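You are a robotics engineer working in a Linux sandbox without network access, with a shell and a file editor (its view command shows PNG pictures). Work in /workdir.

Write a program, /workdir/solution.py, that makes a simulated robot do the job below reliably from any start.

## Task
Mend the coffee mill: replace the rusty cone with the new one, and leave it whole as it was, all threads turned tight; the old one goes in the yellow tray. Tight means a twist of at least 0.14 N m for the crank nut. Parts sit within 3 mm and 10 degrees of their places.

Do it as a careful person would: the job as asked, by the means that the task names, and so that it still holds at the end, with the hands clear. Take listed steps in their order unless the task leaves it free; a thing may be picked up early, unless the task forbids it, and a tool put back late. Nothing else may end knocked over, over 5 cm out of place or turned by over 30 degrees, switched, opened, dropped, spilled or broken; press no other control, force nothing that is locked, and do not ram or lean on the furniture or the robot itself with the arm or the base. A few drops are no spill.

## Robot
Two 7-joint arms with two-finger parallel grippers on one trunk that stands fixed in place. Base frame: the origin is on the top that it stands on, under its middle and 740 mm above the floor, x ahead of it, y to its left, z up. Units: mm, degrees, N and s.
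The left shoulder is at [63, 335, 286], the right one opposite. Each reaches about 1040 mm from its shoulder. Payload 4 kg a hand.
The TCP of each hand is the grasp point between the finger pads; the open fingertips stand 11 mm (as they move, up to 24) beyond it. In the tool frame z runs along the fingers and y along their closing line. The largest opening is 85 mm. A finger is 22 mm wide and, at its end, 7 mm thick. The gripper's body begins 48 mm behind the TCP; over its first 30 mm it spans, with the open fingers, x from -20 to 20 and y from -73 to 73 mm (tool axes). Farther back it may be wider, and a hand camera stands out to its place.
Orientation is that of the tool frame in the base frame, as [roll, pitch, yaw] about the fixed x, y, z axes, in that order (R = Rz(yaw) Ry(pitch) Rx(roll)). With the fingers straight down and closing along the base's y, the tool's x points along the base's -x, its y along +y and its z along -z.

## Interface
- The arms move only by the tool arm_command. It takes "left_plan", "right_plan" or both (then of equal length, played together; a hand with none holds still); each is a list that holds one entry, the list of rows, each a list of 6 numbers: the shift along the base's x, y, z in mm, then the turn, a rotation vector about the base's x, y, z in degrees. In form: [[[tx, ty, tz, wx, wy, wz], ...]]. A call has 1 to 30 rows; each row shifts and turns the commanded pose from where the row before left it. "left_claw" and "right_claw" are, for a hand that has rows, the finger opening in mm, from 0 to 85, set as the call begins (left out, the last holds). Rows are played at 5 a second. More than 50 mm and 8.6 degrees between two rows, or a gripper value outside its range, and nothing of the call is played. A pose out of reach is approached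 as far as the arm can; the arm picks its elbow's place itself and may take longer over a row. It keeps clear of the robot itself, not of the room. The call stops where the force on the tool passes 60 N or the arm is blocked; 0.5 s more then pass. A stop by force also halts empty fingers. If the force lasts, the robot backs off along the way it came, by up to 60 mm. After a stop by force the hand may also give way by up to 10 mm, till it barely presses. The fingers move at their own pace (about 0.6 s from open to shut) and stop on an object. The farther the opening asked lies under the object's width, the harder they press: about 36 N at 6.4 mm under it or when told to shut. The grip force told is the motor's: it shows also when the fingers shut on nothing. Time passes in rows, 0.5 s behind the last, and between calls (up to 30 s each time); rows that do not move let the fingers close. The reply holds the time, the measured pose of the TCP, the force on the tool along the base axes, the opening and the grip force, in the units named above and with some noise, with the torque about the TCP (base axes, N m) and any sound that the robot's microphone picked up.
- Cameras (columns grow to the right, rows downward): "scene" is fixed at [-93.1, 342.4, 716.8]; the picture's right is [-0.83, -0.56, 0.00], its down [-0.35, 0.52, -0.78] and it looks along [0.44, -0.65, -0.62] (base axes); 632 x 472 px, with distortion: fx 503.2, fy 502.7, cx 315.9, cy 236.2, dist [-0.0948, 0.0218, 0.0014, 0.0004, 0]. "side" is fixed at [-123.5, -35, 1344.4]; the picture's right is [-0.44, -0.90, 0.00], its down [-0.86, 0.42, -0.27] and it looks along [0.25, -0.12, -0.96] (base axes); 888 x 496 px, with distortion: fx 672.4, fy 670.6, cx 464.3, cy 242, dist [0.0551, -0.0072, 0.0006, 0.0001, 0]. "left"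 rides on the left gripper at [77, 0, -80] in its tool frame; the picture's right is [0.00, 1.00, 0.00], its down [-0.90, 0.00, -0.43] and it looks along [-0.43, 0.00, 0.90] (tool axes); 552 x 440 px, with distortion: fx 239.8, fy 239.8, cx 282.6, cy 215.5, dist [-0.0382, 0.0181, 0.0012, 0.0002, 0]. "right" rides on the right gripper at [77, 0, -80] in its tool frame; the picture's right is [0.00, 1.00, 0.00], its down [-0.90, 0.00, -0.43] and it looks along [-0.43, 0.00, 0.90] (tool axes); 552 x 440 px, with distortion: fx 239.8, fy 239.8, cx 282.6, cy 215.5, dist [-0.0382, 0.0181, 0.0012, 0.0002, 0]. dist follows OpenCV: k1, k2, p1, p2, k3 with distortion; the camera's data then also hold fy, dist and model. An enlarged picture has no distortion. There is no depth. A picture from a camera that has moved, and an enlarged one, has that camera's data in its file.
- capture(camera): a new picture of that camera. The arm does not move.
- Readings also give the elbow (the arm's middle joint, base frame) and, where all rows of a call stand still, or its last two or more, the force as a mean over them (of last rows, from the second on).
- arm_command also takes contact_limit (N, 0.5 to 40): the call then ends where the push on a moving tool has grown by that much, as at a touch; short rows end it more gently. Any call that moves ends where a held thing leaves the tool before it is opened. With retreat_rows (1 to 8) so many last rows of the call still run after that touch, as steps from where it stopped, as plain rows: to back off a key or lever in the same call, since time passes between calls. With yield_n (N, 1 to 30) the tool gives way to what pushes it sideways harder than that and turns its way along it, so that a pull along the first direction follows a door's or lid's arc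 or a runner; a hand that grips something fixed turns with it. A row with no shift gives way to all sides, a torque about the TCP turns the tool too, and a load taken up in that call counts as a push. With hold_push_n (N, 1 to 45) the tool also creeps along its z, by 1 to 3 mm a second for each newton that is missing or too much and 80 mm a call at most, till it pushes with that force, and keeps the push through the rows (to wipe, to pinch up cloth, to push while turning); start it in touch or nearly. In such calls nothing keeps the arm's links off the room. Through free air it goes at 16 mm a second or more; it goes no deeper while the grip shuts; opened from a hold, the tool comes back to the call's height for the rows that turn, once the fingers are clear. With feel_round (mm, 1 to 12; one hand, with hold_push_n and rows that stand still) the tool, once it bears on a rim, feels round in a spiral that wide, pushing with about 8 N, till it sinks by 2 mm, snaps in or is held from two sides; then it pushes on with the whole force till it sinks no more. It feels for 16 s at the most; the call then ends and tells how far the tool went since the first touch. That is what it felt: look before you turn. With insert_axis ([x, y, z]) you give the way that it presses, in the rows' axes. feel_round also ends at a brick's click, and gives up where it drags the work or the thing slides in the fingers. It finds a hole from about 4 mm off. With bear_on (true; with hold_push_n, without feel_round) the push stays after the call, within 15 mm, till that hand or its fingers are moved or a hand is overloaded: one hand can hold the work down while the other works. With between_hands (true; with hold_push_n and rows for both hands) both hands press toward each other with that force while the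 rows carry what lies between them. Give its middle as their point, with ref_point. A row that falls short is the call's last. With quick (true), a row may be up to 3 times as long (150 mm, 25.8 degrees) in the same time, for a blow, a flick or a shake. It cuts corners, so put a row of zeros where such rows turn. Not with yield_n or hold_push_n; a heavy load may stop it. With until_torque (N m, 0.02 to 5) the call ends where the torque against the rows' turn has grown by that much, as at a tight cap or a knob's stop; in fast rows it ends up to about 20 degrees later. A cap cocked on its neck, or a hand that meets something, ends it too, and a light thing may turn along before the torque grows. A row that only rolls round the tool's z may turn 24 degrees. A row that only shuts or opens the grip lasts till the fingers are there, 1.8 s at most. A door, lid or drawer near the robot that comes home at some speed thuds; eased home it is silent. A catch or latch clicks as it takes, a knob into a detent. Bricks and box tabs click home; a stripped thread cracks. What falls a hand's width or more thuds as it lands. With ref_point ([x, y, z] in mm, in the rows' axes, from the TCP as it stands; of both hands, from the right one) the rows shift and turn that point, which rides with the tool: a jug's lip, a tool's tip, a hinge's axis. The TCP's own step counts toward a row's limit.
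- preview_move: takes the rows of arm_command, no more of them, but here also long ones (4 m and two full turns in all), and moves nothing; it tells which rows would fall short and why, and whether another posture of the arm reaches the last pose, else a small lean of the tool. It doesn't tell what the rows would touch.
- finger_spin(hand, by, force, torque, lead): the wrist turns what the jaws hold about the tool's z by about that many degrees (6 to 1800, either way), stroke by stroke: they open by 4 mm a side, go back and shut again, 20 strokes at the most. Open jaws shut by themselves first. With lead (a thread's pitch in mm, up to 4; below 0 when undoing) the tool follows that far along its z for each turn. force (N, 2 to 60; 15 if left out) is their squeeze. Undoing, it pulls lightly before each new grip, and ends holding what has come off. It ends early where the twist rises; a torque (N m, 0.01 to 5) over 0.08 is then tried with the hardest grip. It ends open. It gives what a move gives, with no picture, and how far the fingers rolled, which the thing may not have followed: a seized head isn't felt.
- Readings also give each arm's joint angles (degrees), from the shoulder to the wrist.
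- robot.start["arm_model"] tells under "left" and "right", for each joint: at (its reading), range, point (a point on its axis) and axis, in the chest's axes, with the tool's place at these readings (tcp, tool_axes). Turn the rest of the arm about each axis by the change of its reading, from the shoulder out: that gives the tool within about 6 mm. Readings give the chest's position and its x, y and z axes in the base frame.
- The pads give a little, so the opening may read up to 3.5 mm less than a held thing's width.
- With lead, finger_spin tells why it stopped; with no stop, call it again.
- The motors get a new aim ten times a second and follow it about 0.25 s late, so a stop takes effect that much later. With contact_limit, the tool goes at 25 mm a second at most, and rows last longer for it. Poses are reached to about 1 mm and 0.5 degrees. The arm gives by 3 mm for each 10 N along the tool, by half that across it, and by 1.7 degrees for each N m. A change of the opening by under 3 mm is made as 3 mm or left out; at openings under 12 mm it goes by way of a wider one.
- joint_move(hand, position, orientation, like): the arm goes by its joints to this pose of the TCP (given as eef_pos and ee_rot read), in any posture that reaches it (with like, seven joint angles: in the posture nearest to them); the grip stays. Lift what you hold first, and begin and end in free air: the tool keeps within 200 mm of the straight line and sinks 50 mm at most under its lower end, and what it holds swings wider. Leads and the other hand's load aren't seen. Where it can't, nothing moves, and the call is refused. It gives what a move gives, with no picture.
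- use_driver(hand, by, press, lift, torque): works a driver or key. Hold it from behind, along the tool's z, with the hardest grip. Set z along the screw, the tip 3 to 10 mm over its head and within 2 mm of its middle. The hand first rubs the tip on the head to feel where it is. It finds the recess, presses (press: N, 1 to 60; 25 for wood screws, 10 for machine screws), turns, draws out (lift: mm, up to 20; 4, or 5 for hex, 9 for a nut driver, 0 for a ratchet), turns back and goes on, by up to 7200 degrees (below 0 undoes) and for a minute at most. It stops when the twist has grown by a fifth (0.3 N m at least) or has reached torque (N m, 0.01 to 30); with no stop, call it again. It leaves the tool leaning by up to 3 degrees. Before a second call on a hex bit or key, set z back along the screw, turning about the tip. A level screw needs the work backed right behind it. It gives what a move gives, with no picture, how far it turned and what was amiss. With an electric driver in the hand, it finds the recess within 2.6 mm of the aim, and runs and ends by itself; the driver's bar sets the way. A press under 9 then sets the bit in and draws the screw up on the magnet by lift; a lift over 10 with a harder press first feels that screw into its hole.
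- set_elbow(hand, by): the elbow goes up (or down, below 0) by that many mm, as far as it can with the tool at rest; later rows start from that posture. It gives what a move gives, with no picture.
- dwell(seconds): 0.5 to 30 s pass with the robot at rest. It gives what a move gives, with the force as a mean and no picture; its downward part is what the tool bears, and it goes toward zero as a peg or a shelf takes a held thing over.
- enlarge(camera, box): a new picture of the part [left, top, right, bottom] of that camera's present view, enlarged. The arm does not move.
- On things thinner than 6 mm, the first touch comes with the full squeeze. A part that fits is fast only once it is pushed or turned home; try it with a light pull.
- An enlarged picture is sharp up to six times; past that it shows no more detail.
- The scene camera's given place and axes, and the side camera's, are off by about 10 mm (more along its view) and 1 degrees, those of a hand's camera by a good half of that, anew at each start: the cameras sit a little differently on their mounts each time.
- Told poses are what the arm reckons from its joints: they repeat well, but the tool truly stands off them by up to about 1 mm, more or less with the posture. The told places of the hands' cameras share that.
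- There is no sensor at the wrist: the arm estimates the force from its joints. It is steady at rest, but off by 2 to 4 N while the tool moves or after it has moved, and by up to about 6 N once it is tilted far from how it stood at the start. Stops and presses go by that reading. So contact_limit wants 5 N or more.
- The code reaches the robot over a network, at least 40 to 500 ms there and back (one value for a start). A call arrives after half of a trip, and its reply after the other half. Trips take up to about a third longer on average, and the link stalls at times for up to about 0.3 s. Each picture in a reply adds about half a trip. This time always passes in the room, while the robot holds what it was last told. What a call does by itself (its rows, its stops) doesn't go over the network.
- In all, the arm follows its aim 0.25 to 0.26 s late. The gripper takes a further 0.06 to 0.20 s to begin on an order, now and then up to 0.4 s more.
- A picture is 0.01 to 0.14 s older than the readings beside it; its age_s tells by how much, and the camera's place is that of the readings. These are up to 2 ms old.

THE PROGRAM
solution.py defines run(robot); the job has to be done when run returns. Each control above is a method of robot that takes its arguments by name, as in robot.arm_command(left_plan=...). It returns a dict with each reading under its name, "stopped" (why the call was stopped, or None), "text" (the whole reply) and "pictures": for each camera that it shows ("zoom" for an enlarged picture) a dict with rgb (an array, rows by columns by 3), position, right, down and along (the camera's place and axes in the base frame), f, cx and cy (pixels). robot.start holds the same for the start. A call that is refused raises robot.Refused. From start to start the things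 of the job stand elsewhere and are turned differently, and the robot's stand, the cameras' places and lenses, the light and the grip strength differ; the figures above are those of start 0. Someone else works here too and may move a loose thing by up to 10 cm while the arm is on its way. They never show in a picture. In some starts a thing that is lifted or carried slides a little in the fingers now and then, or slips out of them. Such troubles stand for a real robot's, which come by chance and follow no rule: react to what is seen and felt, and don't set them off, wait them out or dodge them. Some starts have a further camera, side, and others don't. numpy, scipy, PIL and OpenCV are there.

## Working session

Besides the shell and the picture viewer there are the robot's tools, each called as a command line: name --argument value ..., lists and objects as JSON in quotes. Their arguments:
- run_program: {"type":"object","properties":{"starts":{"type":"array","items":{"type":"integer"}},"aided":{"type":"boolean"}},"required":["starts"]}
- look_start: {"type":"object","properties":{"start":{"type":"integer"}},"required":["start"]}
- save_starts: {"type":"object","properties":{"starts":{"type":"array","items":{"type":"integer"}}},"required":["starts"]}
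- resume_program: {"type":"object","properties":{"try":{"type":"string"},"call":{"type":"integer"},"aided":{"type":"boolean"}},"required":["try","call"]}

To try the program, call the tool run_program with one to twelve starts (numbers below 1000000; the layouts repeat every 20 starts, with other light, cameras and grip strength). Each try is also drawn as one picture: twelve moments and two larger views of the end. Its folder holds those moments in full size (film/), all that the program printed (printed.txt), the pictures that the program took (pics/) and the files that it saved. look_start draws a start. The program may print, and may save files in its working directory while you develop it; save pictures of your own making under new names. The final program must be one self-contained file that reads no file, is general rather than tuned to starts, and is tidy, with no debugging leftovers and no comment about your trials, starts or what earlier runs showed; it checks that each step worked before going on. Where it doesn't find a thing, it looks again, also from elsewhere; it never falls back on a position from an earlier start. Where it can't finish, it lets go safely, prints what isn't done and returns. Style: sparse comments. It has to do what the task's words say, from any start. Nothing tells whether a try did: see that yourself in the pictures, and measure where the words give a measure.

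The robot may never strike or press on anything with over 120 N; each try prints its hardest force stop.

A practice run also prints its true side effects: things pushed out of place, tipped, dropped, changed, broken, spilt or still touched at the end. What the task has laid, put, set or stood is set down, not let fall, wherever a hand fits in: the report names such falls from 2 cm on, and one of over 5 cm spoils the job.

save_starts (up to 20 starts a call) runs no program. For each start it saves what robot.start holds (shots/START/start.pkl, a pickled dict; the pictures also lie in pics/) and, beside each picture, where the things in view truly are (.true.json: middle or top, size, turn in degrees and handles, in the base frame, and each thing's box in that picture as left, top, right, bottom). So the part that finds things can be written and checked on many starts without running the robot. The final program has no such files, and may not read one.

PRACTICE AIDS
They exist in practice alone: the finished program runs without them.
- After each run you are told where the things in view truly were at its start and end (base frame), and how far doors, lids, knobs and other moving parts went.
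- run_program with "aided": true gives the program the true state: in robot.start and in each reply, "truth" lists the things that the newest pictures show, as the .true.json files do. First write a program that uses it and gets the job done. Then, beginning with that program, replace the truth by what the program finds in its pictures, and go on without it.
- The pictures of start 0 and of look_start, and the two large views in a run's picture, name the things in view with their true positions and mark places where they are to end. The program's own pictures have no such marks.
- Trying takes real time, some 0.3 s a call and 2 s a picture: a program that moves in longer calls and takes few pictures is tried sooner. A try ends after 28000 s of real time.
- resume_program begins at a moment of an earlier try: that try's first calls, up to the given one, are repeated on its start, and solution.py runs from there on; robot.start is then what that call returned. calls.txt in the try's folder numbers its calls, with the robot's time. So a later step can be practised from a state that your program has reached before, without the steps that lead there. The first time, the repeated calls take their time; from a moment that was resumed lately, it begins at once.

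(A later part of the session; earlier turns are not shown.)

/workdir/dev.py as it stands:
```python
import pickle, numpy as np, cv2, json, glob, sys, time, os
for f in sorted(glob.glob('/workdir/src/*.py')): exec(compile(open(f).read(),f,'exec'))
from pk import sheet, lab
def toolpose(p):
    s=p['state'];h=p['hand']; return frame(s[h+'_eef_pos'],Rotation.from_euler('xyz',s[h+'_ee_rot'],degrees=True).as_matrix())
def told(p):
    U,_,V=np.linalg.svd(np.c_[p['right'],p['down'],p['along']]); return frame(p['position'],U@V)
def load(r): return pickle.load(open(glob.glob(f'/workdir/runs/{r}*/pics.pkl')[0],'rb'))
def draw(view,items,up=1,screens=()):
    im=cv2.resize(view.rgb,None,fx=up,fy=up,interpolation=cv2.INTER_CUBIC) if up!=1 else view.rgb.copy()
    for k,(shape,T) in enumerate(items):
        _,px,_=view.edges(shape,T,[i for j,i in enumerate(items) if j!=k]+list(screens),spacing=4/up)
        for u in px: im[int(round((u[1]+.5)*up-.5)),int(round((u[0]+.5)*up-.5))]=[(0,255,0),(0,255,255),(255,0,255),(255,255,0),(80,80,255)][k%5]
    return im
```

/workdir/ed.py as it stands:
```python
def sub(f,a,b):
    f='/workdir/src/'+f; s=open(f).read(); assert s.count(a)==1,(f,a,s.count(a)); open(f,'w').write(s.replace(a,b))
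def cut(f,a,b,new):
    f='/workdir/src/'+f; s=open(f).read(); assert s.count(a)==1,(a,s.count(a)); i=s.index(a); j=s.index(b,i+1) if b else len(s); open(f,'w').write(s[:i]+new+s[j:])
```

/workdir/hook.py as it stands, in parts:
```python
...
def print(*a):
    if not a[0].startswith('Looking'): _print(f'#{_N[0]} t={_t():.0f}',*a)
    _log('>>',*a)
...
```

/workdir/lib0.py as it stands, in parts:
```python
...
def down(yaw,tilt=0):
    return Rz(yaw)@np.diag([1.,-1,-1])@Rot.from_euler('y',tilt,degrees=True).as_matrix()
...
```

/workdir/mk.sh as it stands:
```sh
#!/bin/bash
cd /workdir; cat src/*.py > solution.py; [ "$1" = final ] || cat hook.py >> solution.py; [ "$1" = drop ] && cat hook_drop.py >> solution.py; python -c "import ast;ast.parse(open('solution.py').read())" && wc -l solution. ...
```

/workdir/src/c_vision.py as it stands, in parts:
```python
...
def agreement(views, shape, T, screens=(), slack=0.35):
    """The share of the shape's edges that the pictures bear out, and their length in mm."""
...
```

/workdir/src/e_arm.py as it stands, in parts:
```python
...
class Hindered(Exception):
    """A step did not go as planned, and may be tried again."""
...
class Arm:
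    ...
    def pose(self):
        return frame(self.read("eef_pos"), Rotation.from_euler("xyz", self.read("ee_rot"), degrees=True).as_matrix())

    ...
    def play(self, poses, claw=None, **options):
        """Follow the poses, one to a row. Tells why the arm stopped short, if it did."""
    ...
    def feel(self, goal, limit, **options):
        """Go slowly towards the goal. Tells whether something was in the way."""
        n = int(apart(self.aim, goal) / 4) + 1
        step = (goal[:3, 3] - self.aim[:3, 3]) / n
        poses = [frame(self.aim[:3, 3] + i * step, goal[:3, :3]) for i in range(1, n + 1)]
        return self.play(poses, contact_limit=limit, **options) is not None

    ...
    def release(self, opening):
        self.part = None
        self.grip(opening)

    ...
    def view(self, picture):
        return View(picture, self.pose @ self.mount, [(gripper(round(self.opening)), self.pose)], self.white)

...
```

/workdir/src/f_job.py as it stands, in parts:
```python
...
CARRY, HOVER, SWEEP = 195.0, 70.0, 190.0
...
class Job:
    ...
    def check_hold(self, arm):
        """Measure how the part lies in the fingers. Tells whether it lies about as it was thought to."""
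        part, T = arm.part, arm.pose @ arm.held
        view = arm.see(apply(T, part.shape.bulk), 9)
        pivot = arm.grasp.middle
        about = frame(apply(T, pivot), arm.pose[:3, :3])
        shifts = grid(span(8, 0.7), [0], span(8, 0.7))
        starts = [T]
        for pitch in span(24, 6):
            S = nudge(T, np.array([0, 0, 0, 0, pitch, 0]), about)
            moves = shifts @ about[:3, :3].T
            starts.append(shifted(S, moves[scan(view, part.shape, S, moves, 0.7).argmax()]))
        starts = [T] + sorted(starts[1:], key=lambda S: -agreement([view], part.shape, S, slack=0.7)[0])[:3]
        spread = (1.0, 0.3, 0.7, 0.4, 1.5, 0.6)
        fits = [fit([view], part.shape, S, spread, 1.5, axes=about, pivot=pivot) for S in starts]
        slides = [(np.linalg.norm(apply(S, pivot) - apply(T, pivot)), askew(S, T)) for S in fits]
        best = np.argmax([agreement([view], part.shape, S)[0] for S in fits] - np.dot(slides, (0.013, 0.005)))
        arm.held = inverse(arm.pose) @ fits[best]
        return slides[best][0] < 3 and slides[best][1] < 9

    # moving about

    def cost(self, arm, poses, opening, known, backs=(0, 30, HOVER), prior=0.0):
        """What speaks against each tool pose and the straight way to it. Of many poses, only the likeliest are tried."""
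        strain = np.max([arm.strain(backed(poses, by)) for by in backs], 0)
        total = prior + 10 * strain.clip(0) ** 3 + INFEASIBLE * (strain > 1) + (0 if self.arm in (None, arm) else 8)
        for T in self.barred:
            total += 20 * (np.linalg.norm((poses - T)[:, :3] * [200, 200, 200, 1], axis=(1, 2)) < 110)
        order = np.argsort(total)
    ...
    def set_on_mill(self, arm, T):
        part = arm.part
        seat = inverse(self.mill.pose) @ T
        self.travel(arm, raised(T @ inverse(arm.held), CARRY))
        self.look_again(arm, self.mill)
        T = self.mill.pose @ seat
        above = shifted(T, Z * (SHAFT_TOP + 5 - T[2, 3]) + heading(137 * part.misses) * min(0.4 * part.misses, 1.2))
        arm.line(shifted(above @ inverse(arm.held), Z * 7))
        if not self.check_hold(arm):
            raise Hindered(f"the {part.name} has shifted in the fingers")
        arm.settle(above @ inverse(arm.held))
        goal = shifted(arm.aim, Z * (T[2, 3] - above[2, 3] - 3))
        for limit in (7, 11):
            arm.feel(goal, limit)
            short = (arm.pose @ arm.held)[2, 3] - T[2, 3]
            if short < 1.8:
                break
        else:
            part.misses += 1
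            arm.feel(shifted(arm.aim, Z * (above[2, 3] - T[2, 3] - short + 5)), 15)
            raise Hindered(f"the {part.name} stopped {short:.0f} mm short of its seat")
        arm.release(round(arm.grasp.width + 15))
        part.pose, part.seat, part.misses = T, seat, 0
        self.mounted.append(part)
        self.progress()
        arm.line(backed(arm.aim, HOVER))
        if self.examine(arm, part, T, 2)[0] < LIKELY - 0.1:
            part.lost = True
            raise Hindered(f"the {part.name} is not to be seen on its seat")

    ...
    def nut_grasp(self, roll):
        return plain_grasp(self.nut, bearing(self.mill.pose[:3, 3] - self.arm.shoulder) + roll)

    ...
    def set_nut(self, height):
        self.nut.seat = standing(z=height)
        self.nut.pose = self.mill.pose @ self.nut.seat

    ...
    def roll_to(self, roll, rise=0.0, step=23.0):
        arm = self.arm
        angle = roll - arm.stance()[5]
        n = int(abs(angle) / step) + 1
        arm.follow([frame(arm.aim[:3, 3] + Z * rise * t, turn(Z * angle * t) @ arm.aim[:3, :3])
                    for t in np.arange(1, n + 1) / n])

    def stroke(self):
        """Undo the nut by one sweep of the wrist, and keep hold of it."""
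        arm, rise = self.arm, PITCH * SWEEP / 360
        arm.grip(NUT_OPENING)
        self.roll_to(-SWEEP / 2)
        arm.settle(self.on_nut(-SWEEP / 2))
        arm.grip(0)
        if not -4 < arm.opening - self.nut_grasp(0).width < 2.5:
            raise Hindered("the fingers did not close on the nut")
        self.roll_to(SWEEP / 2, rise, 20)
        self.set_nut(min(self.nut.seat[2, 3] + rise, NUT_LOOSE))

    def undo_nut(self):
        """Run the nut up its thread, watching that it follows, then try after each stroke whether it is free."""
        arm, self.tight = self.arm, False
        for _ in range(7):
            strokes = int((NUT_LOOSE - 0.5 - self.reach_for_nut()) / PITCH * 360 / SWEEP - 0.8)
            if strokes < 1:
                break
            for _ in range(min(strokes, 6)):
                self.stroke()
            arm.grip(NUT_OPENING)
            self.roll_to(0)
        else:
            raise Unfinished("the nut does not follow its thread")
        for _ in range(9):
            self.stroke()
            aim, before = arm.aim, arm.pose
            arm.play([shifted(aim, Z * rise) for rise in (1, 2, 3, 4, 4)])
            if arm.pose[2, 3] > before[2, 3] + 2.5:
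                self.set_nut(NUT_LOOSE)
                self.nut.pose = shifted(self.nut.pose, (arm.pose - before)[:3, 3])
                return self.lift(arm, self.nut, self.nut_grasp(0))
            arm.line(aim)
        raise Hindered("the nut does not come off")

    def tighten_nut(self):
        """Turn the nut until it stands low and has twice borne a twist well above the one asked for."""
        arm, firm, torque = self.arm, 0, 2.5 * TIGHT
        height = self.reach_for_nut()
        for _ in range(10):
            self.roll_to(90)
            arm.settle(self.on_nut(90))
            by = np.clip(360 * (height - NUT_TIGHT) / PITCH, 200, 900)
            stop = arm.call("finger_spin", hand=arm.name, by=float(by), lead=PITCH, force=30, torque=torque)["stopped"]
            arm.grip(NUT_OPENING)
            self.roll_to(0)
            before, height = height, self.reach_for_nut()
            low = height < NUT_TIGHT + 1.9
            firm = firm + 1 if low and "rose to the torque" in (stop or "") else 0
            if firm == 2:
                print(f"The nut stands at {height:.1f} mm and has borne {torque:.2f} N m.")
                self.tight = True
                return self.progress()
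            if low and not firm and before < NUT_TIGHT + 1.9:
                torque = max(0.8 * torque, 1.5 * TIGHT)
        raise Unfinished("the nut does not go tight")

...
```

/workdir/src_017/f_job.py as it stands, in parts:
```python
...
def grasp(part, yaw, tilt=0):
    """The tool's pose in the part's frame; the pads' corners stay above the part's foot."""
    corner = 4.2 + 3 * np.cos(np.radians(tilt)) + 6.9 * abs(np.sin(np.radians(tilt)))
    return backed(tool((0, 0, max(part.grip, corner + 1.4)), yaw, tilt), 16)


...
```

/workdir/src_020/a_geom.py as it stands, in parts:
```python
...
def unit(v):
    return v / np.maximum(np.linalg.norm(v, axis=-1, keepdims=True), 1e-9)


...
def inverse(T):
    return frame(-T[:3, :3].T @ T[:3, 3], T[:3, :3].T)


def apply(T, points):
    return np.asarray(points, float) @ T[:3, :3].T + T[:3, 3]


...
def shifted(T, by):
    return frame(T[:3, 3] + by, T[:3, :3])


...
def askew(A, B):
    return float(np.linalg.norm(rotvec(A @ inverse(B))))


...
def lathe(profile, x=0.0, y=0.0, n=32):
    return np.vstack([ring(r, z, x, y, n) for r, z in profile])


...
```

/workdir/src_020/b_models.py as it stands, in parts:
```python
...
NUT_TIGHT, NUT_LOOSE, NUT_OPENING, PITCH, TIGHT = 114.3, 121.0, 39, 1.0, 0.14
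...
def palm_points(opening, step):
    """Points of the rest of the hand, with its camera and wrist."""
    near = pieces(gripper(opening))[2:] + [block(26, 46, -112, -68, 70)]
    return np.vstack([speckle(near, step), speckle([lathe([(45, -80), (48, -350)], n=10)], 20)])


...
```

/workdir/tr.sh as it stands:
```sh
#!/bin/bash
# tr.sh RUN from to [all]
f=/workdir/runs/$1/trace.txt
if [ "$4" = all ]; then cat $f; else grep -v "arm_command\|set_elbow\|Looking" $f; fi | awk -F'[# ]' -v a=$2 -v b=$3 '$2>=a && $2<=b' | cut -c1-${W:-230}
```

```bash
cd /workdir; cat > /tmp/e.py <<'EOF'
from ed import *
cut('f_job.py','        slides = [(np.linalg','    # moving about','''        slides = [(np.linalg.norm(apply(S, pivot) - apply(T, pivot)), askew(S, T)) for S in fits]
        S = fits[np.argmax([agreement([view], part.shape, S)[0] for S in fits] - np.dot(slides, (0.013, 0.005)))]
        # One picture tells little along the line of sight, and a part that slides goes down.
        seen, ray = apply(S, pivot) - apply(T, pivot), unit(apply(T, pivot) - view.eye)
        leeway = 0.4 * np.eye(3) + np.outer(Z, Z) * (0.3 + 4 * np.linalg.norm(np.cross(seen, ray)) ** 2)
        slide = leeway @ np.linalg.solve(leeway + 0.1 * np.eye(3) + 6 * np.outer(ray, ray), seen)
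        arm.held = inverse(arm.pose) @ shifted(S, slide - seen)
        return np.linalg.norm(slide) < 5 and askew(S, T) < 9

''')
cut('f_job.py','        for limit in (7, 11):','        arm.release(round(arm.grasp.width + 15))','''        for push in (lambda: arm.feel(goal, 7), lambda: arm.feel(goal, 11),
                     lambda: arm.play([arm.aim] * 2, hold_push_n=8, feel_round=3)):
            push()
            short = (arm.pose @ arm.held)[2, 3] - T[2, 3]
            if short < (2 if part is self.nut else 4):
                break
        else:
            part.misses += 1
            arm.feel(shifted(arm.aim, Z * (above[2, 3] - T[2, 3] - short + 5)), 15)
            raise Hindered(f"the {part.name} stopped {short:.0f} mm short of its seat")
''')
sub('f_job.py','''        """Undo the nut by one sweep of the wrist, and keep hold of it."""''','''        """Undo the nut by one sweep of the wrist, and keep hold of it. Gives the pose in which it was gripped."""''')
sub('f_job.py','''        self.roll_to(SWEEP / 2, rise, 20)
        self.set_nut(min(self.nut.seat[2, 3] + rise, NUT_LOOSE))
''','''        gripped = arm.pose
        self.roll_to(SWEEP / 2, rise, 20)
        self.set_nut(min(self.nut.seat[2, 3] + rise, NUT_LOOSE))
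        return gripped
''')
sub('f_job.py','''            self.stroke()
            aim, before = arm.aim, arm.pose
''','''            before, aim = self.stroke(), arm.aim
''')
sub('f_job.py','''            if arm.pose[2, 3] > before[2, 3] + 2.5:
                self.set_nut(NUT_LOOSE)
                self.nut.pose = shifted(self.nut.pose, (arm.pose - before)[:3, 3])
''','''            if arm.pose[2, 3] > before[2, 3] + 2.3:
                self.nut.pose = arm.pose @ inverse(self.nut_grasp(0).way)
''')
sub('b_models.py','lathe([(45, -80), (48, -350)], n=10)','lathe([(49, -78), (50, -350)], n=12)')
EOF
PYTHONPATH=. python /tmp/e.py; grep -n "def lift" -A22 src/f_job.py; grep -h " nut [0-9]" runs/021_start40/trace.txt runs/021_start42/trace.txt | cut -c1-100;  grep -h finger_spin runs/021_start4[02]/trace.txt | sed 's/.*q7//' | cut -c1-260
```

```text
412:    def lift(self, arm, part, grasp):
413-        held, start, mounted = inverse(arm.pose) @ part.pose, arm.aim, part in self.mounted
414-        arm.part, arm.grasp, arm.held = part, grasp, shifted(held, -Y * apply(held, grasp.middle)[1])
415-        if mounted:
416-            self.mounted.remove(part)
417-            stuck = arm.feel(shifted(start, Z * (SHAFT_TOP + 8 - part.pose[2, 3])), 12)
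418-        else:
419-            stuck = part.views and arm.feel(backed(start, 55), 14)
420-        if stuck:
421-            arm.feel(start, 7)
422-            arm.release(grasp.opening)
423-            self.mounted += [part] * mounted
424-            self.give_up(arm, start, f"the {part.name} sticks")
425-        if not grasp.plain:
426-            part.tried.append((grasp.kind, lean(part.pose)))
427-        self.fallen.pop(part, None)
428-        part.views = []
429-
430-    def spot_is_free(self, arm, T):
431-        view = arm.see_all()
432-        hidden = self.hidden(arm, view)
433-        points = (apply(T, arm.part.points)[::2, None] + ring(14, 0, n=6)).reshape(-1, 3) * [1, 1, 0]
434-        points = points[view.pick(~ndimage.binary_dilation(hidden, iterations=8), points)]
#70 t=105 nut 114.49 TRUE [214.0, -219.0, 125.0] y-64.0 t0
#119 t=185 nut 117.36 TRUE [214.0, -219.0, 128.0] y-46.0 t0
#155 t=248 nut 121.54 TRUE [214.0, -219.0, 130.0] y134.0 t0
#372 t=560 nut 120.33 TRUE [214.0, -219.0, 131.0] y20.0 t0
#384 t=636 nut 118.48 TRUE [214.0, -219.0, 128.0] y-158.0 t0
#396 t=711 nut 116.23 TRUE [214.0, -219.0, 126.0] y106.0 t0
#407 t=771 nut 114.94 TRUE [214.0, -219.0, 125.0] y20.0 t0
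#418 t=802 nut 116.01 TRUE [214.0, -219.0, 125.0] y20.0 t0
#66 t=88 nut 114.93 TRUE [133.0, -117.0, 125.0] y-89.0 t0
#106 t=155 nut 117.85 TRUE [133.0, -117.0, 128.0] y-96.0 t0
#137 t=203 nut 119.51 TRUE [133.0, -117.0, 130.0] y-97.0 t0
#152 t=219 nut 119.92 TRUE [133.0, -117.0, 130.0] y83.0 t0
#367 t=518 nut 120.41 TRUE [133.0, -117.0, 131.0] y84.0 t0
#381 t=592 nut 118.08 TRUE [133.0, -117.0, 128.0] y-42.0 t0
#392 t=664 nut 115.5 TRUE [133.0, -117.0, 126.0] y-166.0 t0
#406 t=709 nut 114.2 TRUE [133.0, -117.0, 125.0] y123.0 t0
#420 t=742 nut 114.69 TRUE [133.0, -117.0, 125.0] y85.0 t0
#434 t=766 nut 114.44 TRUE [133.0, -117.0, 125.0] y84.0 t0
 75.2  ['fingers rolled: 900.0', 'strokes: 6']
 162.7  ['fingers rolled: 821.0', 'strokes: 5']
 17.5 the twist at the wrist rose to the torque asked for ['fingers rolled: 461.0', 'strokes: 5', 'stopped: the twist at the wrist rose to the torque asked for']
 -52.7 the twist at the wrist rose to the torque asked for ['fingers rolled: 13.0', 'strokes: 3', 'stopped: the twist at the wrist rose to the torque asked for']
 166.8  ['fingers rolled: 841.0', 'strokes: 5']
 167.0  ['fingers rolled: 841.0', 'strokes: 5']
 128.5  ['fingers rolled: 432.0', 'strokes: 3']
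 -39.3 the twist at the wrist rose to the torque asked for ['fingers rolled: 44.0', 'strokes: 3', 'stopped: the twist at the wrist rose to the torque asked for']
 -59.0 the twist at the wrist rose to the torque asked for ['fingers rolled: 1.0', 'strokes: 2', 'stopped: the twist at the wrist rose to the torque asked for']
```

```bash
cd /workdir; cat > /tmp/e.py <<'EOF'
from ed import *
sub('f_job.py','''                self.nut.pose = arm.pose @ inverse(self.nut_grasp(0).way)
''','''                self.set_nut(NUT_LOOSE)
                self.nut.pose = shifted(self.nut.pose, (arm.pose - before)[:3, 3])
''')
sub('f_job.py','''            low = height < NUT_TIGHT + 1.9
''','''            low = height < NUT_TIGHT + 2.4
''')
sub('f_job.py','before < NUT_TIGHT + 1.9','before < NUT_TIGHT + 1')
EOF
PYTHONPATH=. python /tmp/e.py; ./mk.sh drop
```

```text
2092 solution.py
```

run_program --starts '[0,1,3,5,7,8,9,10,11,12,13,14]' --aided true

```text
start 0: the program ran to its end; ended at 1306 s after 577 calls; force stops 0; side effects: none; picture: runs/023_start0/film.png
truly, at the start (base frame, mm): coffee mill middle [214.0, -219.0, 63.0], turned -64.0 degrees; new cone middle [251.0, 8.0, 17.0], turned 30.0 degrees; bridge bar middle [214.0, -219.0, 93.0], turned -63.0 degrees; mill crank middle [178.0, -237.0, 121.0], turned -153.0 degrees; crank nut middle [214.0, -219.0, 125.0], turned -64.0 degrees; rusty cone middle [214.0, -219.0, 67.0], turned -64.0 degrees; scrap top [242.0, -406.0, 4.0], turned -107.0 degrees; splash guard middle [572.0, 12.0, 12.0], turned -90.0 degrees; fondue lid middle [447.0, 42.0, 15.0], turned -90.0 degrees; leaflet middle [491.0, -301.0, 133.0], turned -107.0 degrees; green fondue fork middle [534.0, 199.0, 15.0], turned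 0.0 degrees; fondue pot middle [652.0, 147.0, 28.0], turned -90.0 degrees; blue fondue fork middle [498.0, 199.0, 15.0], turned 0.0 degrees; white fondue fork middle [462.0, 199.0, 15.0], turned 0.0 degrees; yellow fondue fork middle [426.0, 199.0, 15.0], turned 0.0 degrees; fork rest middle [482.0, 192.0, 6.0], turned -90.0 degrees
truly, at the end (base frame, mm): coffee mill middle [214.0, -219.0, 63.0], turned -64.0 degrees; new cone middle [213.0, -219.0, 67.0], turned 144.0 degrees; bridge bar middle [214.0, -219.0, 93.0], turned -63.0 degrees; mill crank middle [177.0, -235.0, 121.0], turned -156.0 degrees; crank nut middle [214.0, -219.0, 125.0], turned 169.0 degrees; rusty cone middle [243.0, -408.0, 21.0], turned -102.0 degrees; scrap top [242.0, -406.0, 4.0], turned -107.0 degrees; yellow tray middle [242.0, -406.0, 11.0], turned -107.0 degrees; leaflet middle [491.0, -301.0, 133.0], turned -107.0 degrees
#171 t=263 Trouble: the crank nut slipped out of the fingers.
#219 t=364 Trouble: the crank nut touched down too soon.
#262 t=440 Trouble: the crank touched down too soon.
#311 t=556 Trouble: the rusty cone slipped out of the fingers.
#371 t=726 Trouble: the rusty cone slipped out of the fingers.
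#570 t=1293 The nut stands at 114.7 mm and has borne 0.35 N m.
#575 t=1300 The mill is mended.
real 2295 MB 496 cpu 219

start 1: the program ran to its end; ended at 1377 s after 655 calls; force stops 0; side effects: none; picture: runs/023_start1/film.png
truly, at the start (base frame, mm): coffee mill middle [187.0, 28.0, 63.0], turned -80.0 degrees; new cone middle [265.0, 142.0, 17.0], turned -106.0 degrees; bridge bar middle [187.0, 28.0, 93.0], turned -80.0 degrees; mill crank middle [147.0, 21.0, 121.0], turned -170.0 degrees; crank nut middle [187.0, 28.0, 125.0], turned -80.0 degrees; rusty cone middle [187.0, 28.0, 67.0], turned -80.0 degrees; scrap top [264.0, -216.0, 4.0], turned -125.0 degrees; fondue lid middle [497.0, 242.0, 15.0], turned -90.0 degrees; leaflet middle [494.0, -172.0, 133.0], turned -99.0 degrees; yellow fondue fork middle [476.0, 399.0, 15.0], turned 0.0 degrees; white fondue fork middle [512.0, 399.0, 15.0], turned 0.0 degrees; blue fondue fork middle [548.0, 399.0, 15.0], turned 0.0 degrees; splash guard middle [622.0, 212.0, 12.0], turned -90.0 degrees; green fondue fork middle [584.0, 399.0, 15.0], turned 0.0 degrees; fork rest middle [532.0, 392.0, 6.0], turned -90.0 degrees; yellow tray middle [264.0, -216.0, 11.0], turned -125.0 degrees
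truly, at the end (base frame, mm): coffee mill middle [187.0, 28.0, 63.0], turned -80.0 degrees; new cone middle [187.0, 28.0, 67.0], turned -82.0 degrees; bridge bar middle [187.0, 28.0, 93.0], turned -80.0 degrees; mill crank middle [147.0, 22.0, 121.0], turned -173.0 degrees; crank nut middle [187.0, 28.0, 125.0], turned 113.0 degrees; rusty cone middle [264.0, -216.0, 21.0], turned -13.0 degrees; scrap top [264.0, -216.0, 4.0], turned -125.0 degrees; yellow tray middle [264.0, -216.0, 11.0], turned -125.0 degrees; leaflet middle [494.0, -172.0, 133.0], turned -99.0 degrees
#204 t=259 Trouble: the crank slipped out of the fingers.
#347 t=548 Trouble: the new cone slipped out of the fingers.
#644 t=1348 The nut stands at 115.0 mm and has borne 0.35 N m.
#653 t=1372 The mill is mended.
real 2478 MB 514 cpu 336

start 3: the program ran to its end; ended at 1271 s after 561 calls; force stops 0; side effects: none; picture: runs/023_start3/film.png
truly, at the start (base frame, mm): coffee mill middle [263.0, 25.0, 63.0], turned -63.0 degrees; new cone middle [111.0, 118.0, 17.0], turned -72.0 degrees; bridge bar middle [263.0, 25.0, 93.0], turned -63.0 degrees; mill crank middle [227.0, 7.0, 121.0], turned -153.0 degrees; crank nut middle [263.0, 25.0, 125.0], turned -63.0 degrees; rusty cone middle [263.0, 25.0, 67.0], turned -63.0 degrees; scrap top [438.0, -78.0, 4.0], turned -41.0 degrees; yellow tray middle [438.0, -78.0, 11.0], turned -41.0 degrees; leaflet middle [534.0, 143.0, 133.0], turned -65.0 degrees
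truly, at the end (base frame, mm): coffee mill middle [263.0, 25.0, 63.0], turned -64.0 degrees; new cone middle [263.0, 25.0, 67.0], turned -107.0 degrees; bridge bar middle [263.0, 24.0, 93.0], turned -63.0 degrees; mill crank middle [227.0, 7.0, 121.0], turned -154.0 degrees; crank nut middle [263.0, 25.0, 125.0], turned -72.0 degrees; rusty cone middle [438.0, -78.0, 21.0], turned -154.0 degrees; scrap top [438.0, -78.0, 4.0], turned -41.0 degrees; yellow tray middle [438.0, -78.0, 11.0], turned -41.0 degrees; leaflet middle [534.0, 143.0, 133.0], turned -65.0 degrees
#233 t=330 Trouble: the rusty cone slipped out of the fingers.
#301 t=439 Trouble: the bridge bar was not where it had been.
#336 t=620 Trouble: the fingers met something on the way to the bridge bar.
#343 t=641 Trouble: the bridge bar calls for another grasp.
#350 t=664 Trouble: the bridge bar calls for another grasp.
#415 t=795 Trouble: the crank slipped out of the fingers.
#555 t=1259 The nut stands at 115.1 mm and has borne 0.35 N m.
#559 t=1266 The mill is mended.
real 2135 MB 483 cpu 204

start 5: the program did not end by itself; ended at 345 s after 224 calls; force stops 0; side effects: none; picture: runs/023_start5/film.png
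truly, at the start (base frame, mm): coffee mill middle [181.0, -24.0, 63.0], turned -87.0 degrees; new cone middle [304.0, 174.0, 17.0], turned 15.0 degrees; bridge bar middle [181.0, -24.0, 93.0], turned -87.0 degrees; mill crank middle [141.0, -26.0, 121.0], turned -177.0 degrees; crank nut middle [181.0, -24.0, 125.0], turned -87.0 degrees; rusty cone middle [181.0, -24.0, 67.0], turned -87.0 degrees; scrap top [203.0, -238.0, 4.0], turned -117.0 degrees; leaflet middle [465.0, -158.0, 133.0], turned -105.0 degrees; fondue lid middle [447.0, 192.0, 15.0], turned -90.0 degrees; splash guard middle [572.0, 162.0, 12.0], turned -90.0 degrees; yellow fondue fork middle [426.0, 349.0, 15.0], turned 0.0 degrees; white fondue fork middle [462.0, 349.0, 15.0], turned 0.0 degrees; blue fondue fork middle [498.0, 349.0, 15.0], turned 0.0 degrees; green fondue fork middle [534.0, 349.0, 15.0], turned 0.0 degrees; fork rest middle [482.0, 342.0, 6.0], turned -90.0 degrees; fondue pot middle [652.0, 297.0, 28.0], turned -90.0 degrees
truly, at the end (base frame, mm): coffee mill middle [181.0, -24.0, 63.0], turned -87.0 degrees; new cone middle [304.0, 174.0, 17.0], turned 15.0 degrees; bridge bar middle [181.0, -24.0, 93.0], turned -87.0 degrees; mill crank middle [302.0, -103.0, 19.0], turned 60.0 degrees; crank nut middle [203.0, -27.0, 81.0], turned 152.0 degrees; rusty cone middle [181.0, -24.0, 67.0], turned -87.0 degrees; scrap top [203.0, -238.0, 4.0], turned -117.0 degrees; leaflet middle [465.0, -158.0, 133.0], turned -105.0 degrees; yellow tray middle [203.0, -238.0, 11.0], turned -117.0 degrees; fondue lid middle [447.0, 192.0, 15.0], turned -90.0 degrees; yellow fondue fork middle [426.0, 349.0, 15.0], turned 0.0 degrees; splash guard middle [572.0, 162.0, 12.0],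 turned -90.0 degrees
#158 t=233 Trouble: the crank nut slipped out of the fingers.
#181 t=266 Trouble: no hand can get at the crank nut.

start 7: the simulator could not run this start; take another

start 8: the program ran to its end; ended at 1515 s after 627 calls; force stops 0; side effects: none; picture: runs/023_start8/film.png
truly, at the start (base frame, mm): coffee mill middle [158.0, -54.0, 63.0], turned -105.0 degrees; new cone middle [290.0, 0.0, 17.0], turned -104.0 degrees; bridge bar middle [158.0, -54.0, 93.0], turned -105.0 degrees; mill crank middle [119.0, -44.0, 121.0], turned 166.0 degrees; crank nut middle [158.0, -54.0, 125.0], turned -105.0 degrees; rusty cone middle [158.0, -54.0, 67.0], turned -105.0 degrees; scrap top [309.0, -286.0, 4.0], turned -92.0 degrees; leaflet middle [543.0, -193.0, 133.0], turned -105.0 degrees; splash guard middle [622.0, 112.0, 12.0], turned -90.0 degrees; fondue lid middle [497.0, 142.0, 15.0], turned -90.0 degrees; yellow tray middle [309.0, -286.0, 11.0], turned -92.0 degrees; blue fondue fork middle [548.0, 299.0, 15.0], turned 0.0 degrees; white fondue fork middle [512.0, 299.0, 15.0], turned 0.0 degrees; green fondue fork middle [584.0, 299.0, 15.0], turned 0.0 degrees; yellow fondue fork middle [476.0, 299.0, 15.0], turned 0.0 degrees; fondue pot middle [702.0, 247.0, 28.0], turned -90.0 degrees
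truly, at the end (base frame, mm): coffee mill middle [158.0, -54.0, 63.0], turned -104.0 degrees; new cone middle [158.0, -55.0, 67.0], turned 56.0 degrees; bridge bar middle [159.0, -55.0, 93.0], turned -104.0 degrees; mill crank middle [120.0, -44.0, 121.0], turned 165.0 degrees; crank nut middle [158.0, -54.0, 125.0], turned 155.0 degrees; rusty cone middle [311.0, -286.0, 21.0], turned 170.0 degrees; scrap top [309.0, -286.0, 4.0], turned -92.0 degrees; yellow tray middle [309.0, -286.0, 11.0], turned -92.0 degrees; leaflet middle [543.0, -193.0, 133.0], turned -105.0 degrees
#151 t=252 Trouble: the crank nut slipped out of the fingers.
#306 t=611 Trouble: the new cone slipped out of the fingers.
#517 t=1155 Trouble: the crank nut has shifted in the fingers.
#621 t=1505 The nut stands at 114.3 mm and has borne 0.35 N m.
#625 t=1509 The mill is mended.
real 2496 MB 538 cpu 288

start 9: the simulator could not run this start; take another

start 10: the program ran to its end; ended at 693 s after 351 calls; force stops 0; side effects: none; picture: runs/023_start10/film.png
truly, at the start (base frame, mm): coffee mill middle [191.0, -62.0, 63.0], turned -101.0 degrees; new cone middle [271.0, 176.0, 17.0], turned -89.0 degrees; bridge bar middle [191.0, -62.0, 93.0], turned -101.0 degrees; mill crank middle [152.0, -55.0, 121.0], turned 170.0 degrees; crank nut middle [191.0, -62.0, 125.0], turned -101.0 degrees; rusty cone middle [191.0, -62.0, 67.0], turned -101.0 degrees; scrap top [193.0, -234.0, 4.0], turned -108.0 degrees; leaflet middle [457.0, -178.0, 133.0], turned -105.0 degrees; fondue lid middle [447.0, 192.0, 15.0], turned -90.0 degrees; yellow tray middle [193.0, -234.0, 11.0], turned -108.0 degrees; splash guard middle [572.0, 162.0, 12.0], turned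 -90.0 degrees; yellow fondue fork middle [426.0, 349.0, 15.0], turned 0.0 degrees; white fondue fork middle [462.0, 349.0, 15.0], turned 0.0 degrees; blue fondue fork middle [498.0, 349.0, 15.0], turned 0.0 degrees
truly, at the end (base frame, mm): coffee mill middle [191.0, -62.0, 63.0], turned -101.0 degrees; new cone middle [271.0, 176.0, 17.0], turned -89.0 degrees; bridge bar middle [401.0, -23.0, 9.0], turned -107.0 degrees; mill crank middle [265.0, 88.0, 19.0], turned -134.0 degrees; crank nut middle [310.0, 38.0, 10.0], turned 150.0 degrees; rusty cone middle [194.0, -234.0, 21.0], turned -39.0 degrees; scrap top [193.0, -234.0, 4.0], turned -108.0 degrees; leaflet middle [463.0, -181.0, 133.0], turned -107.0 degrees; fondue lid middle [447.0, 192.0, 15.0], turned -90.0 degrees; yellow tray middle [193.0, -234.0, 11.0], turned -108.0 degrees; splash guard middle [572.0, 162.0, 12.0], turned -90.0 degrees; yellow fondue fork middle [426.0, 349.0, 15.0], turned 0.0 degrees; white fondue fork middle [462.0, 349.0, 15.0], turned 0.0 degrees; blue fondue fork middle [498.0, 349.0, 15.0], turned 0.0 degrees; green fondue fork middle [534.0, 349.0, 15.0], turned 0.0 degrees; fork rest middle [482.0, 342.0, 6.0], turned -90.0 degrees
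#204 t=321 Trouble: the bridge bar slipped out of the fingers.
#246 t=410 Trouble: the fingers did not close on the bridge bar.
#262 t=430 Trouble: the fingers did not close on the bridge bar.
#276 t=449 Trouble: the fingers did not close on the bridge bar.
#279 t=451 Trouble: the bridge bar was not where it had been.
#304 t=544 Trouble: no hand can get at the bridge bar.
#348 t=655 Stopping, as no hand can get at the bridge bar. Not done: fit the new cone, fit the bridge bar, fit the crank, fit the crank nut, tighten the nut.
real 1612 MB 512 cpu 150

start 11: the program ran to its end; ended at 1009 s after 498 calls; force stops 0; side effects: none; picture: runs/023_start11/film.png
truly, at the start (base frame, mm): coffee mill middle [202.0, -183.0, 63.0], turned -129.0 degrees; new cone middle [267.0, -12.0, 17.0], turned 114.0 degrees; bridge bar middle [202.0, -183.0, 93.0], turned -129.0 degrees; mill crank middle [170.0, -158.0, 121.0], turned 141.0 degrees; crank nut middle [202.0, -183.0, 125.0], turned -129.0 degrees; rusty cone middle [202.0, -183.0, 67.0], turned -129.0 degrees; scrap top [195.0, -398.0, 4.0], turned -112.0 degrees; leaflet middle [487.0, -319.0, 133.0], turned -108.0 degrees; fondue lid middle [447.0, 42.0, 15.0], turned -90.0 degrees
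truly, at the end (base frame, mm): coffee mill middle [201.0, -183.0, 63.0], turned -129.0 degrees; new cone middle [201.0, -183.0, 67.0], turned 115.0 degrees; bridge bar middle [202.0, -183.0, 93.0], turned -129.0 degrees; mill crank middle [170.0, -158.0, 121.0], turned 141.0 degrees; crank nut middle [201.0, -183.0, 125.0], turned 130.0 degrees; rusty cone middle [200.0, -380.0, 21.0], turned -155.0 degrees; scrap top [195.0, -398.0, 4.0], turned -112.0 degrees; yellow tray middle [195.0, -398.0, 11.0], turned -112.0 degrees; leaflet middle [487.0, -319.0, 133.0], turned -108.0 degrees
#226 t=313 Trouble: the rusty cone slipped out of the fingers.
#370 t=585 Trouble: the crank nut slipped out of the fingers.
#491 t=998 The nut stands at 115.0 mm and has borne 0.35 N m.
#496 t=1004 The mill is mended.
real 2001 MB 481 cpu 169

start 12: the simulator could not run this start; take another

start 13: the program ran to its end; ended at 2112 s after 1426 calls; force stops 0; side effects: none; picture: runs/023_start13/film.png
truly, at the start (base frame, mm): coffee mill middle [204.0, 135.0, 63.0], turned -33.0 degrees; new cone middle [217.0, -4.0, 17.0], turned -96.0 degrees; bridge bar middle [204.0, 135.0, 93.0], turned -33.0 degrees; mill crank middle [183.0, 101.0, 121.0], turned -123.0 degrees; crank nut middle [204.0, 135.0, 125.0], turned -33.0 degrees; rusty cone middle [204.0, 135.0, 67.0], turned -33.0 degrees; scrap top [222.0, -157.0, 4.0], turned -95.0 degrees; leaflet middle [472.0, -55.0, 133.0], turned -106.0 degrees; fondue lid middle [447.0, 292.0, 15.0], turned -90.0 degrees; splash guard middle [572.0, 262.0, 12.0], turned -90.0 degrees; yellow fondue fork middle [426.0, 449.0, 15.0], turned 0.0 degrees; white fondue fork middle [462.0,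 449.0, 15.0], turned 0.0 degrees; blue fondue fork middle [498.0, 449.0, 15.0], turned 0.0 degrees; green fondue fork middle [534.0, 449.0, 15.0], turned 0.0 degrees; fork rest middle [482.0, 442.0, 6.0], turned -90.0 degrees; yellow tray middle [222.0, -157.0, 11.0], turned -95.0 degrees
truly, at the end (base frame, mm): coffee mill middle [200.0, 149.0, 63.0], turned -28.0 degrees; new cone middle [199.0, 149.0, 67.0], turned -106.0 degrees; bridge bar middle [200.0, 149.0, 93.0], turned -28.0 degrees; mill crank middle [341.0, 208.0, 19.0], turned 120.0 degrees; crank nut middle [304.0, 35.0, 10.0], turned 38.0 degrees; rusty cone middle [222.0, -158.0, 21.0], turned 19.0 degrees; scrap top [222.0, -157.0, 4.0], turned -95.0 degrees; fondue lid middle [447.0, 292.0, 15.0], turned -90.0 degrees; leaflet middle [472.0, -55.0, 133.0], turned -106.0 degrees; splash guard middle [572.0, 262.0, 12.0], turned -90.0 degrees; yellow fondue fork middle [426.0, 449.0, 15.0], turned 0.0 degrees; white fondue fork middle [462.0, 449.0, 15.0], turned 0.0 degrees; blue fondue fork middle [498.0, 449.0, 15.0], turned 0.0 degrees; green fondue fork middle [534.0, 449.0, 15.0], turned 0.0 degrees; fork rest middle [482.0, 442.0, 6.0], turned -90.0 degrees; fondue pot middle [652.0, 397.0, 28.0], turned -90.0 degrees
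#189 t=260 Trouble: the crank slipped out of the fingers.
#370 t=627 Trouble: the bridge bar slipped out of the fingers.
#521 t=1017 Trouble: the mill was not where it had been.
#1413 t=2095 Stopping, as too much went wrong. Not done: fit the crank, fit the crank nut, tighten the nut.
real 3154 MB 547 cpu 353

start 14: the program ran to its end; ended at 1112 s after 554 calls; force stops 0; side effects: none; picture: runs/023_start14/film.png
truly, at the start (base frame, mm): coffee mill middle [189.0, 81.0, 63.0], turned -131.0 degrees; new cone middle [405.0, 122.0, 17.0], turned 176.0 degrees; bridge bar middle [189.0, 81.0, 93.0], turned -131.0 degrees; mill crank middle [158.0, 107.0, 121.0], turned 139.0 degrees; crank nut middle [189.0, 81.0, 125.0], turned -131.0 degrees; rusty cone middle [189.0, 81.0, 67.0], turned -131.0 degrees; scrap top [209.0, -147.0, 4.0], turned 95.0 degrees; leaflet middle [478.0, -171.0, 133.0], turned -104.0 degrees; white fondue fork middle [462.0, 349.0, 15.0], turned 0.0 degrees; yellow fondue fork middle [426.0, 349.0, 15.0], turned 0.0 degrees; blue fondue fork middle [498.0, 349.0, 15.0], turned 0.0 degrees; green fondue fork middle [534.0, 349.0, 15.0], turned 0.0 degrees; fork rest middle [482.0, 342.0, 6.0], turned -90.0 degrees; fondue lid middle [447.0, 192.0, 15.0], turned -90.0 degrees; splash guard middle [572.0, 162.0, 12.0], turned -90.0 degrees; fondue pot middle [652.0, 297.0, 28.0], turned -90.0 degrees
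truly, at the end (base frame, mm): coffee mill middle [189.0, 81.0, 63.0], turned -131.0 degrees; new cone middle [189.0, 81.0, 67.0], turned 70.0 degrees; bridge bar middle [189.0, 81.0, 93.0], turned 49.0 degrees; mill crank middle [160.0, 108.0, 121.0], turned 136.0 degrees; crank nut middle [189.0, 81.0, 125.0], turned 114.0 degrees; rusty cone middle [209.0, -146.0, 21.0], turned -128.0 degrees; scrap top [209.0, -147.0, 4.0], turned 95.0 degrees; yellow tray middle [209.0, -147.0, 11.0], turned 95.0 degrees; leaflet middle [478.0, -171.0, 133.0], turned -104.0 degrees
#204 t=267 Trouble: the bridge bar slipped out of the fingers.
#415 t=684 Trouble: the crank slipped out of the fingers.
#544 t=1087 The nut stands at 114.4 mm and has borne 0.35 N m.
#552 t=1108 The mill is mended.
real 2033 MB 454 cpu 184
```

```bash
cd /workdir; tail -4 runs/023_start5/trace.txt | cut -c1-200; ls runs/023_start7 runs/023_start9 runs/023_start12 2>&1 | head -20; for s in 7 9 12; do tail -2 runs/023_start$s/trace.txt | cut -c1-160; done; W=230 ./tr.sh 023_start10 204 310 | grep -v "preview\|arm_command" | head -50
```

```text
#216 t=325 hunt crank nut 0.99 458 (197.3,-35.2,82.0 y-32.3 l102.5) [202.8 -26.6  79.7] TRUE [203.0, -27.0, 81.0] y152.0 t101
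#218 t=325    arm_command left {'left_plan': 30, 'left_claw': 85.0} [228.6, -11.8, 225.1] [179.8, -0.2, 26.3] F [0.9, -0.8, -1.5] M -0.01 w 85.1 el [62.2, 207.1, 687.9] q7 -77.8  []
#219 t=343    arm_command left {'left_plan': 3, 'left_claw': 85.0} [229.8, -11.1, 225.1] [179.8, -0.2, 29.8] F [0.9, -0.6, -0.8] M -0.04 w 85.1 el [60.8, 207.1, 687.9] q7 -80.9  []
#224 t=344 hunt crank nut 0.92 458 (197.3,-35.1,81.6 y-32.3 l102.1) [202.8 -26.4  79.4] TRUE [203.0, -27.0, 81.0] y152.0 t101
runs/023_start12:
pics
printed.txt
solution.py
trace.txt

runs/023_start7:
pics
printed.txt
solution.py
trace.txt

runs/023_start9:
pics
printed.txt
solution.py
trace.txt
#276 t=392    arm_command left {'left_plan': 30, 'left_claw': 85.0} [307.6, 84.4, 277.9] [179.8, 0.2, -92.5] F [-0.3, 0.3, 2.4] M 0.08 w 85.3 el [109.0, 298.1, 
#277 t=400    arm_command left {'left_plan': 14, 'left_claw': 85.0} [160.5, -53.1, 154.9] [179.7, 0.2, -134.8] F [-0.6, 1.4, 1.2] M -0.06 w 85.3 el [146.0, 182.
#256 t=357    arm_command left {'left_plan': 30, 'left_claw': 85.0} [296.4, 106.1, 157.0] [179.7, -0.2, 29.0] F [-1.2, -1.1, -2.6] M -0.11 w 85.2 el [138.2, 258
#257 t=365    arm_command left {'left_plan': 1, 'left_claw': 85.0} [296.3, 106.2, 156.9] [179.8, -0.2, 29.5] F [-1.7, -0.8, -2.6] M -0.11 w 85.2 el [138.2, 258.
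#340 t=463    arm_command left {'left_plan': 30, 'left_claw': 85.0} [304.2, 193.3, 322.8] [-180.0, 0.1, -101.4] F [-0.1, 1.6, -1.1] M -0.21 w 85.2 el [24.9, 318
#341 t=471    arm_command left {'left_plan': 10, 'left_claw': 85.0} [299.2, 183.2, 161.7] [179.9, 0.0, -104.7] F [-1.4, 0.5, -1.5] M -0.18 w 85.2 el [170.9, 368
#204 t=321 >> Trouble: the bridge bar slipped out of the fingers.
#213 t=326 hunt bridge bar 0.00 451 (376.7,-26.1,38.6 y-110.6 l158.7) [377.9 -29.1  30.3] TRUE [388.0, -20.0, 9.0] y-106.0 t0
#220 t=339 hunt bridge bar 1.10 451 (388.5,-20.2,-0.8 y-106.4 l3.3) [388.  -20.    8.1] TRUE [388.0, -20.0, 9.0] y-106.0 t0
#227 t=353 hunt bridge bar 1.18 451 (388.3,-20.1,-0.9 y73.6 l1.6) [388.1 -20.    8. ] TRUE [388.0, -20.0, 9.0] y-106.0 t0
#227 t=353 plan bridge bar (388.3,-20.1,0.5 y73.6 l1.6) right kind (1, 330, 0) at [ 8.   0.  20.6] w 17.8 33 picktilt 32 aside (351.1,178.1,0.0 y100.0 l0.0) puttilt 30
#235 t=394 relook bridge bar [4.3000e-01 8.7411e+02] (388.1,-20.5,0.3 y73.6 l1.8) TRUE [388.0, -20.0, 9.0] y-106.0 t0
#235 t=394 plan bridge bar (388.1,-20.5,0.3 y73.6 l1.8) right kind (1, 340, 0) at [ 4.   0.  22.1] w 17.8 33 picktilt 22 aside (351.1,178.1,0.0 y100.0 l0.0) puttilt 20
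#238 t=397 relook bridge bar [3.4000e-01 8.7073e+02] (388.1,-20.1,0.2 y73.6 l0.6) TRUE [388.0, -20.0, 9.0] y-106.0 t0
#246 t=410 >> Trouble: the fingers did not close on the bridge bar.
#246 t=410 plan bridge bar (388.1,-20.1,0.2 y73.6 l0.6) right kind (1, 330, 0) at [ 8.   0.  20.6] w 17.8 33 picktilt 29 aside (351.1,178.1,0.0 y100.0 l0.0) puttilt 30
#249 t=412 relook bridge bar [3.5000e-01 8.7448e+02] (388.0,-19.7,1.5 y73.5 l1.0) TRUE [390.0, -19.0, 9.0] y-106.0 t0
#249 t=412 plan bridge bar (388.0,-19.7,1.5 y73.5 l1.0) right kind (1, 330, 0) at [ 8.   0.  20.6] w 17.8 33 picktilt 29 aside (351.1,178.1,0.0 y100.0 l0.0) puttilt 30
#254 t=418 relook bridge bar [4.4000e-01 8.7034e+02] (387.9,-19.8,1.4 y73.4 l0.9) TRUE [390.0, -19.0, 9.0] y-106.0 t0
#262 t=430 >> Trouble: the fingers did not close on the bridge bar.
#262 t=430 plan bridge bar (387.9,-19.8,1.4 y73.4 l0.9) right kind (1, 330, 0) at [ 8.   0.  20.6] w 17.8 33 picktilt 29 aside (351.1,178.1,0.0 y100.0 l0.0) puttilt 30
#265 t=433 relook bridge bar [2.0000e-01 8.7206e+02] (388.1,-20.0,0.7 y73.5 l0.7) TRUE [395.0, -19.0, 9.0] y-106.0 t0
#265 t=433 plan bridge bar (388.1,-20.0,0.7 y73.5 l0.7) right kind (1, 330, 0) at [ 8.   0.  20.6] w 17.8 33 picktilt 30 aside (351.1,178.1,0.0 y100.0 l0.0) puttilt 30
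#268 t=436 relook bridge bar [2.0000e-01 8.7139e+02] (388.4,-20.1,0.8 y73.5 l2.0) TRUE [395.0, -19.0, 9.0] y-106.0 t0
#276 t=449 >> Trouble: the fingers did not close on the bridge bar.
#276 t=449 plan bridge bar (388.4,-20.1,0.8 y73.5 l2.0) right kind (1, 340, 0) at [ 4.   0.  22.1] w 17.8 33 picktilt 22 aside (351.1,178.1,0.0 y100.0 l0.0) puttilt 20
#279 t=451 relook bridge bar [1.7000e-01 8.7486e+02] (388.4,-20.1,0.8 y73.5 l2.0) TRUE [401.0, -23.0, 9.0] y-107.0 t0
#279 t=451 >> Trouble: the bridge bar was not where it had been.
#290 t=474 hunt bridge bar 0.00 451 (400.9,-22.2,0.4 y-106.7 l0.9) [400.8 -22.2   9.3] TRUE [401.0, -23.0, 9.0] y-107.0 t0
#297 t=478 hunt bridge bar 1.16 451 (401.1,-22.2,0.4 y-106.8 l0.8) [400.9 -22.2   9.3] TRUE [401.0, -23.0, 9.0] y-107.0 t0
#304 t=544 hunt bridge bar 1.17 500 (401.0,-22.2,0.5 y-106.8 l0.9) [400.8 -22.2   9.4] TRUE [401.0, -23.0, 9.0] y-107.0 t0
#304 t=544 >> Trouble: no hand can get at the bridge bar.
#304 t=544 plan rusty cone (191.1,-61.9,49.4 y-100.5 l0.0) left kind (0, 0, 0) at [ 0.   0.  16.1] w 17.5 32 picktilt 0 tray (191.9,-235.8,4.0 y-47.8 l0.0) puttilt 0
#307 t=572 examine mill q=0.58 col=0.83 (191.4,-62.0,-0.7 y-100.5 l0.0) from (191.1,-61.9,-0.6 y-100.5 l0.0) TRUE [191.0, -62.0, 63.0] y-101.0 t0
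#307 t=572 plan rusty cone (191.4,-62.0,49.3 y-100.5 l0.0) left kind (0, 0, 0) at [ 0.   0.  16.1] w 17.5 32 picktilt 0 tray (191.9,-235.8,4.0 y-47.8 l0.0) puttilt 0
```

```bash
cd /workdir; W=200 ./tr.sh 023_start10 238 247 all | sed 's/arm_command //; s/ el \[.*q7/ q7/' | cut -c1-170; cat rv.py; python - <<'EOF'
import pickle
R=pickle.load(open('/workdir/runs/023_start10/rec.pkl','rb'))['rec']
print([(i,r['tag']) for i,r in enumerate(R)][-36:])
EOF
```

```text
#238 t=397 relook bridge bar [3.4000e-01 8.7073e+02] (388.1,-20.1,0.2 y73.6 l0.6) TRUE [388.0, -20.0, 9.0] y-106.0 t0
#239 t=397    right {'right_plan': 1} [375.7, -16.3, 63.5] [-179.8, 19.5, 163.6] F [0.0, -0.7, -0.9] M 0.04 w 33.5 q7 66.7  []
#240 t=399    right {'right_plan': 7, 'contact_limit': 10} [384.4, -18.4, 39.6] [-179.9, 19.4, 163.6] F [-1.0, 0.5, 4.7] M 0.12 w 33.2 q7 64.3  []
#241 t=401    right {'right_plan': 1} [384.4, -18.4, 39.6] [180.0, 19.3, 163.7] F [-1.3, -0.6, 5.2] M 0.12 w 33.5 q7 64.4  []
#242 t=402    right {'right_plan': 1} [384.4, -18.4, 39.5] [180.0, 19.4, 163.6] F [-1.5, -0.4, 11.1] M 0.09 w 33.5 q7 64.2  []
#243 t=403    right {'right_plan': 1} [384.4, -18.5, 39.5] [179.9, 19.3, 163.6] F [-2.7, 0.4, 15.1] M 0.08 w 34.0 q7 64.2  []
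#244 t=404    right {'right_plan': 1, 'right_claw': 0.0} [383.8, -16.8, 43.6] [179.5, 19.6, 163.4] F [-5.6, 1.6, 26.1] M -0.06 w 2.0 q7 63.8  []
#245 t=406    right {'right_plan': 1, 'right_claw': 33.0} [383.5, -16.8, 43.4] [179.3, 19.4, 163.5] F [1.3, 1.0, 1.0] M -0.07 w 32.8 q7 63.9  []
#246 t=408    right {'right_plan': 8} [362.6, -14.3, 97.9] [179.8, 19.4, 163.7] F [2.0, 0.2, -0.2] M -0.16 w 32.8 q7 69.2  []
#246 t=410 >> Trouble: the fingers did not close on the bridge bar.
#246 t=410 plan bridge bar (388.1,-20.1,0.2 y73.6 l0.6) right kind (1, 330, 0) at [ 8.   0.  20.6] w 17.8 33 picktilt 29 aside (351.1,178.1,0.0 y100.0 l0.0) puttilt 30
"""rv.py RUN [cols scale idx...]: list or draw the recorded views"""
import sys
from dev import *
SH={'mill':joined((MILL,standing()),(SHAFT,standing())),'tray':TRAY,'rusty cone':CONE,'new cone':CONE,'bridge bar':BAR,'crank':CRANK,'crank nut':NUT}
def recs(r): return pickle.load(open(glob.glob(f'/workdir/runs/{r}/rec.pkl')[0],'rb'))['rec']
def mkview(e):
    return View(dict(rgb=cv2.imdecode(e['jpg'],1),f=e['f'],cx=e['cx'],cy=e['cy']),e['pose'],[(gripper(round(e['w'])),e['tool'])] if e['tool'] is not None else [],e['white'])
if __name__=='__main__':
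    R=recs(sys.argv[1])
    if len(sys.argv)==2: print(' | '.join(f"{i}:{e['tag']}" for i,e in enumerate(R)))
    else:
        ims=[]
        for i in sys.argv[4:]:
            e=R[int(i.rstrip('p'))]; v=mkview(e)
            im=v.rgb if i.endswith('p') else draw(v,[(SH[n],T) for n,T in e['items']])
            ims.append(lab(cv2.resize(im,(552,440),interpolation=cv2.INTER_AREA),f"{i} {e['tag']}"))
        sheet(ims,'view/a.png',int(sys.argv[2]),float(sys.argv[3]))
[(13, '101 nut 118.40'), (14, '123 mill 0.59'), (15, '126 nut 119.18'), (16, '136 mill 0.59'), (17, '139 nut 120.21'), (18, '156 all'), (19, '158 hold True'), (20, '163 crank nut 0.72'), (21, '166 mill 0.62'), (22, '169 mill 0.64'), (23, '178 all'), (24, '180 hold True'), (25, '185 crank 0.50'), (26, '189 mill 0.63'), (27, '194 mill 0.67'), (28, '213 all hunt 0.00'), (29, '220 all hunt 1.10'), (30, '227 all hunt 1.18'), (31, '235 relook'), (32, '238 relook'), (33, '249 relook'), (34, '254 relook'), (35, '265 relook'), (36, '268 relook'), (37, '279 relook'), (38, '290 all hunt 0.00'), (39, '297 all hunt 1.16'), (40, '304 all hunt 1.17'), (41, '307 mill 0.58'), (42, '312 mill 0.58'), (43, '320 tray 0.54'), (44, '322 hold True'), (45, '327 rusty cone 0.63'), (46, '334 all hunt 0.00'), (47, '341 all hunt 1.20'), (48, '348 all hunt 1.20')]
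```

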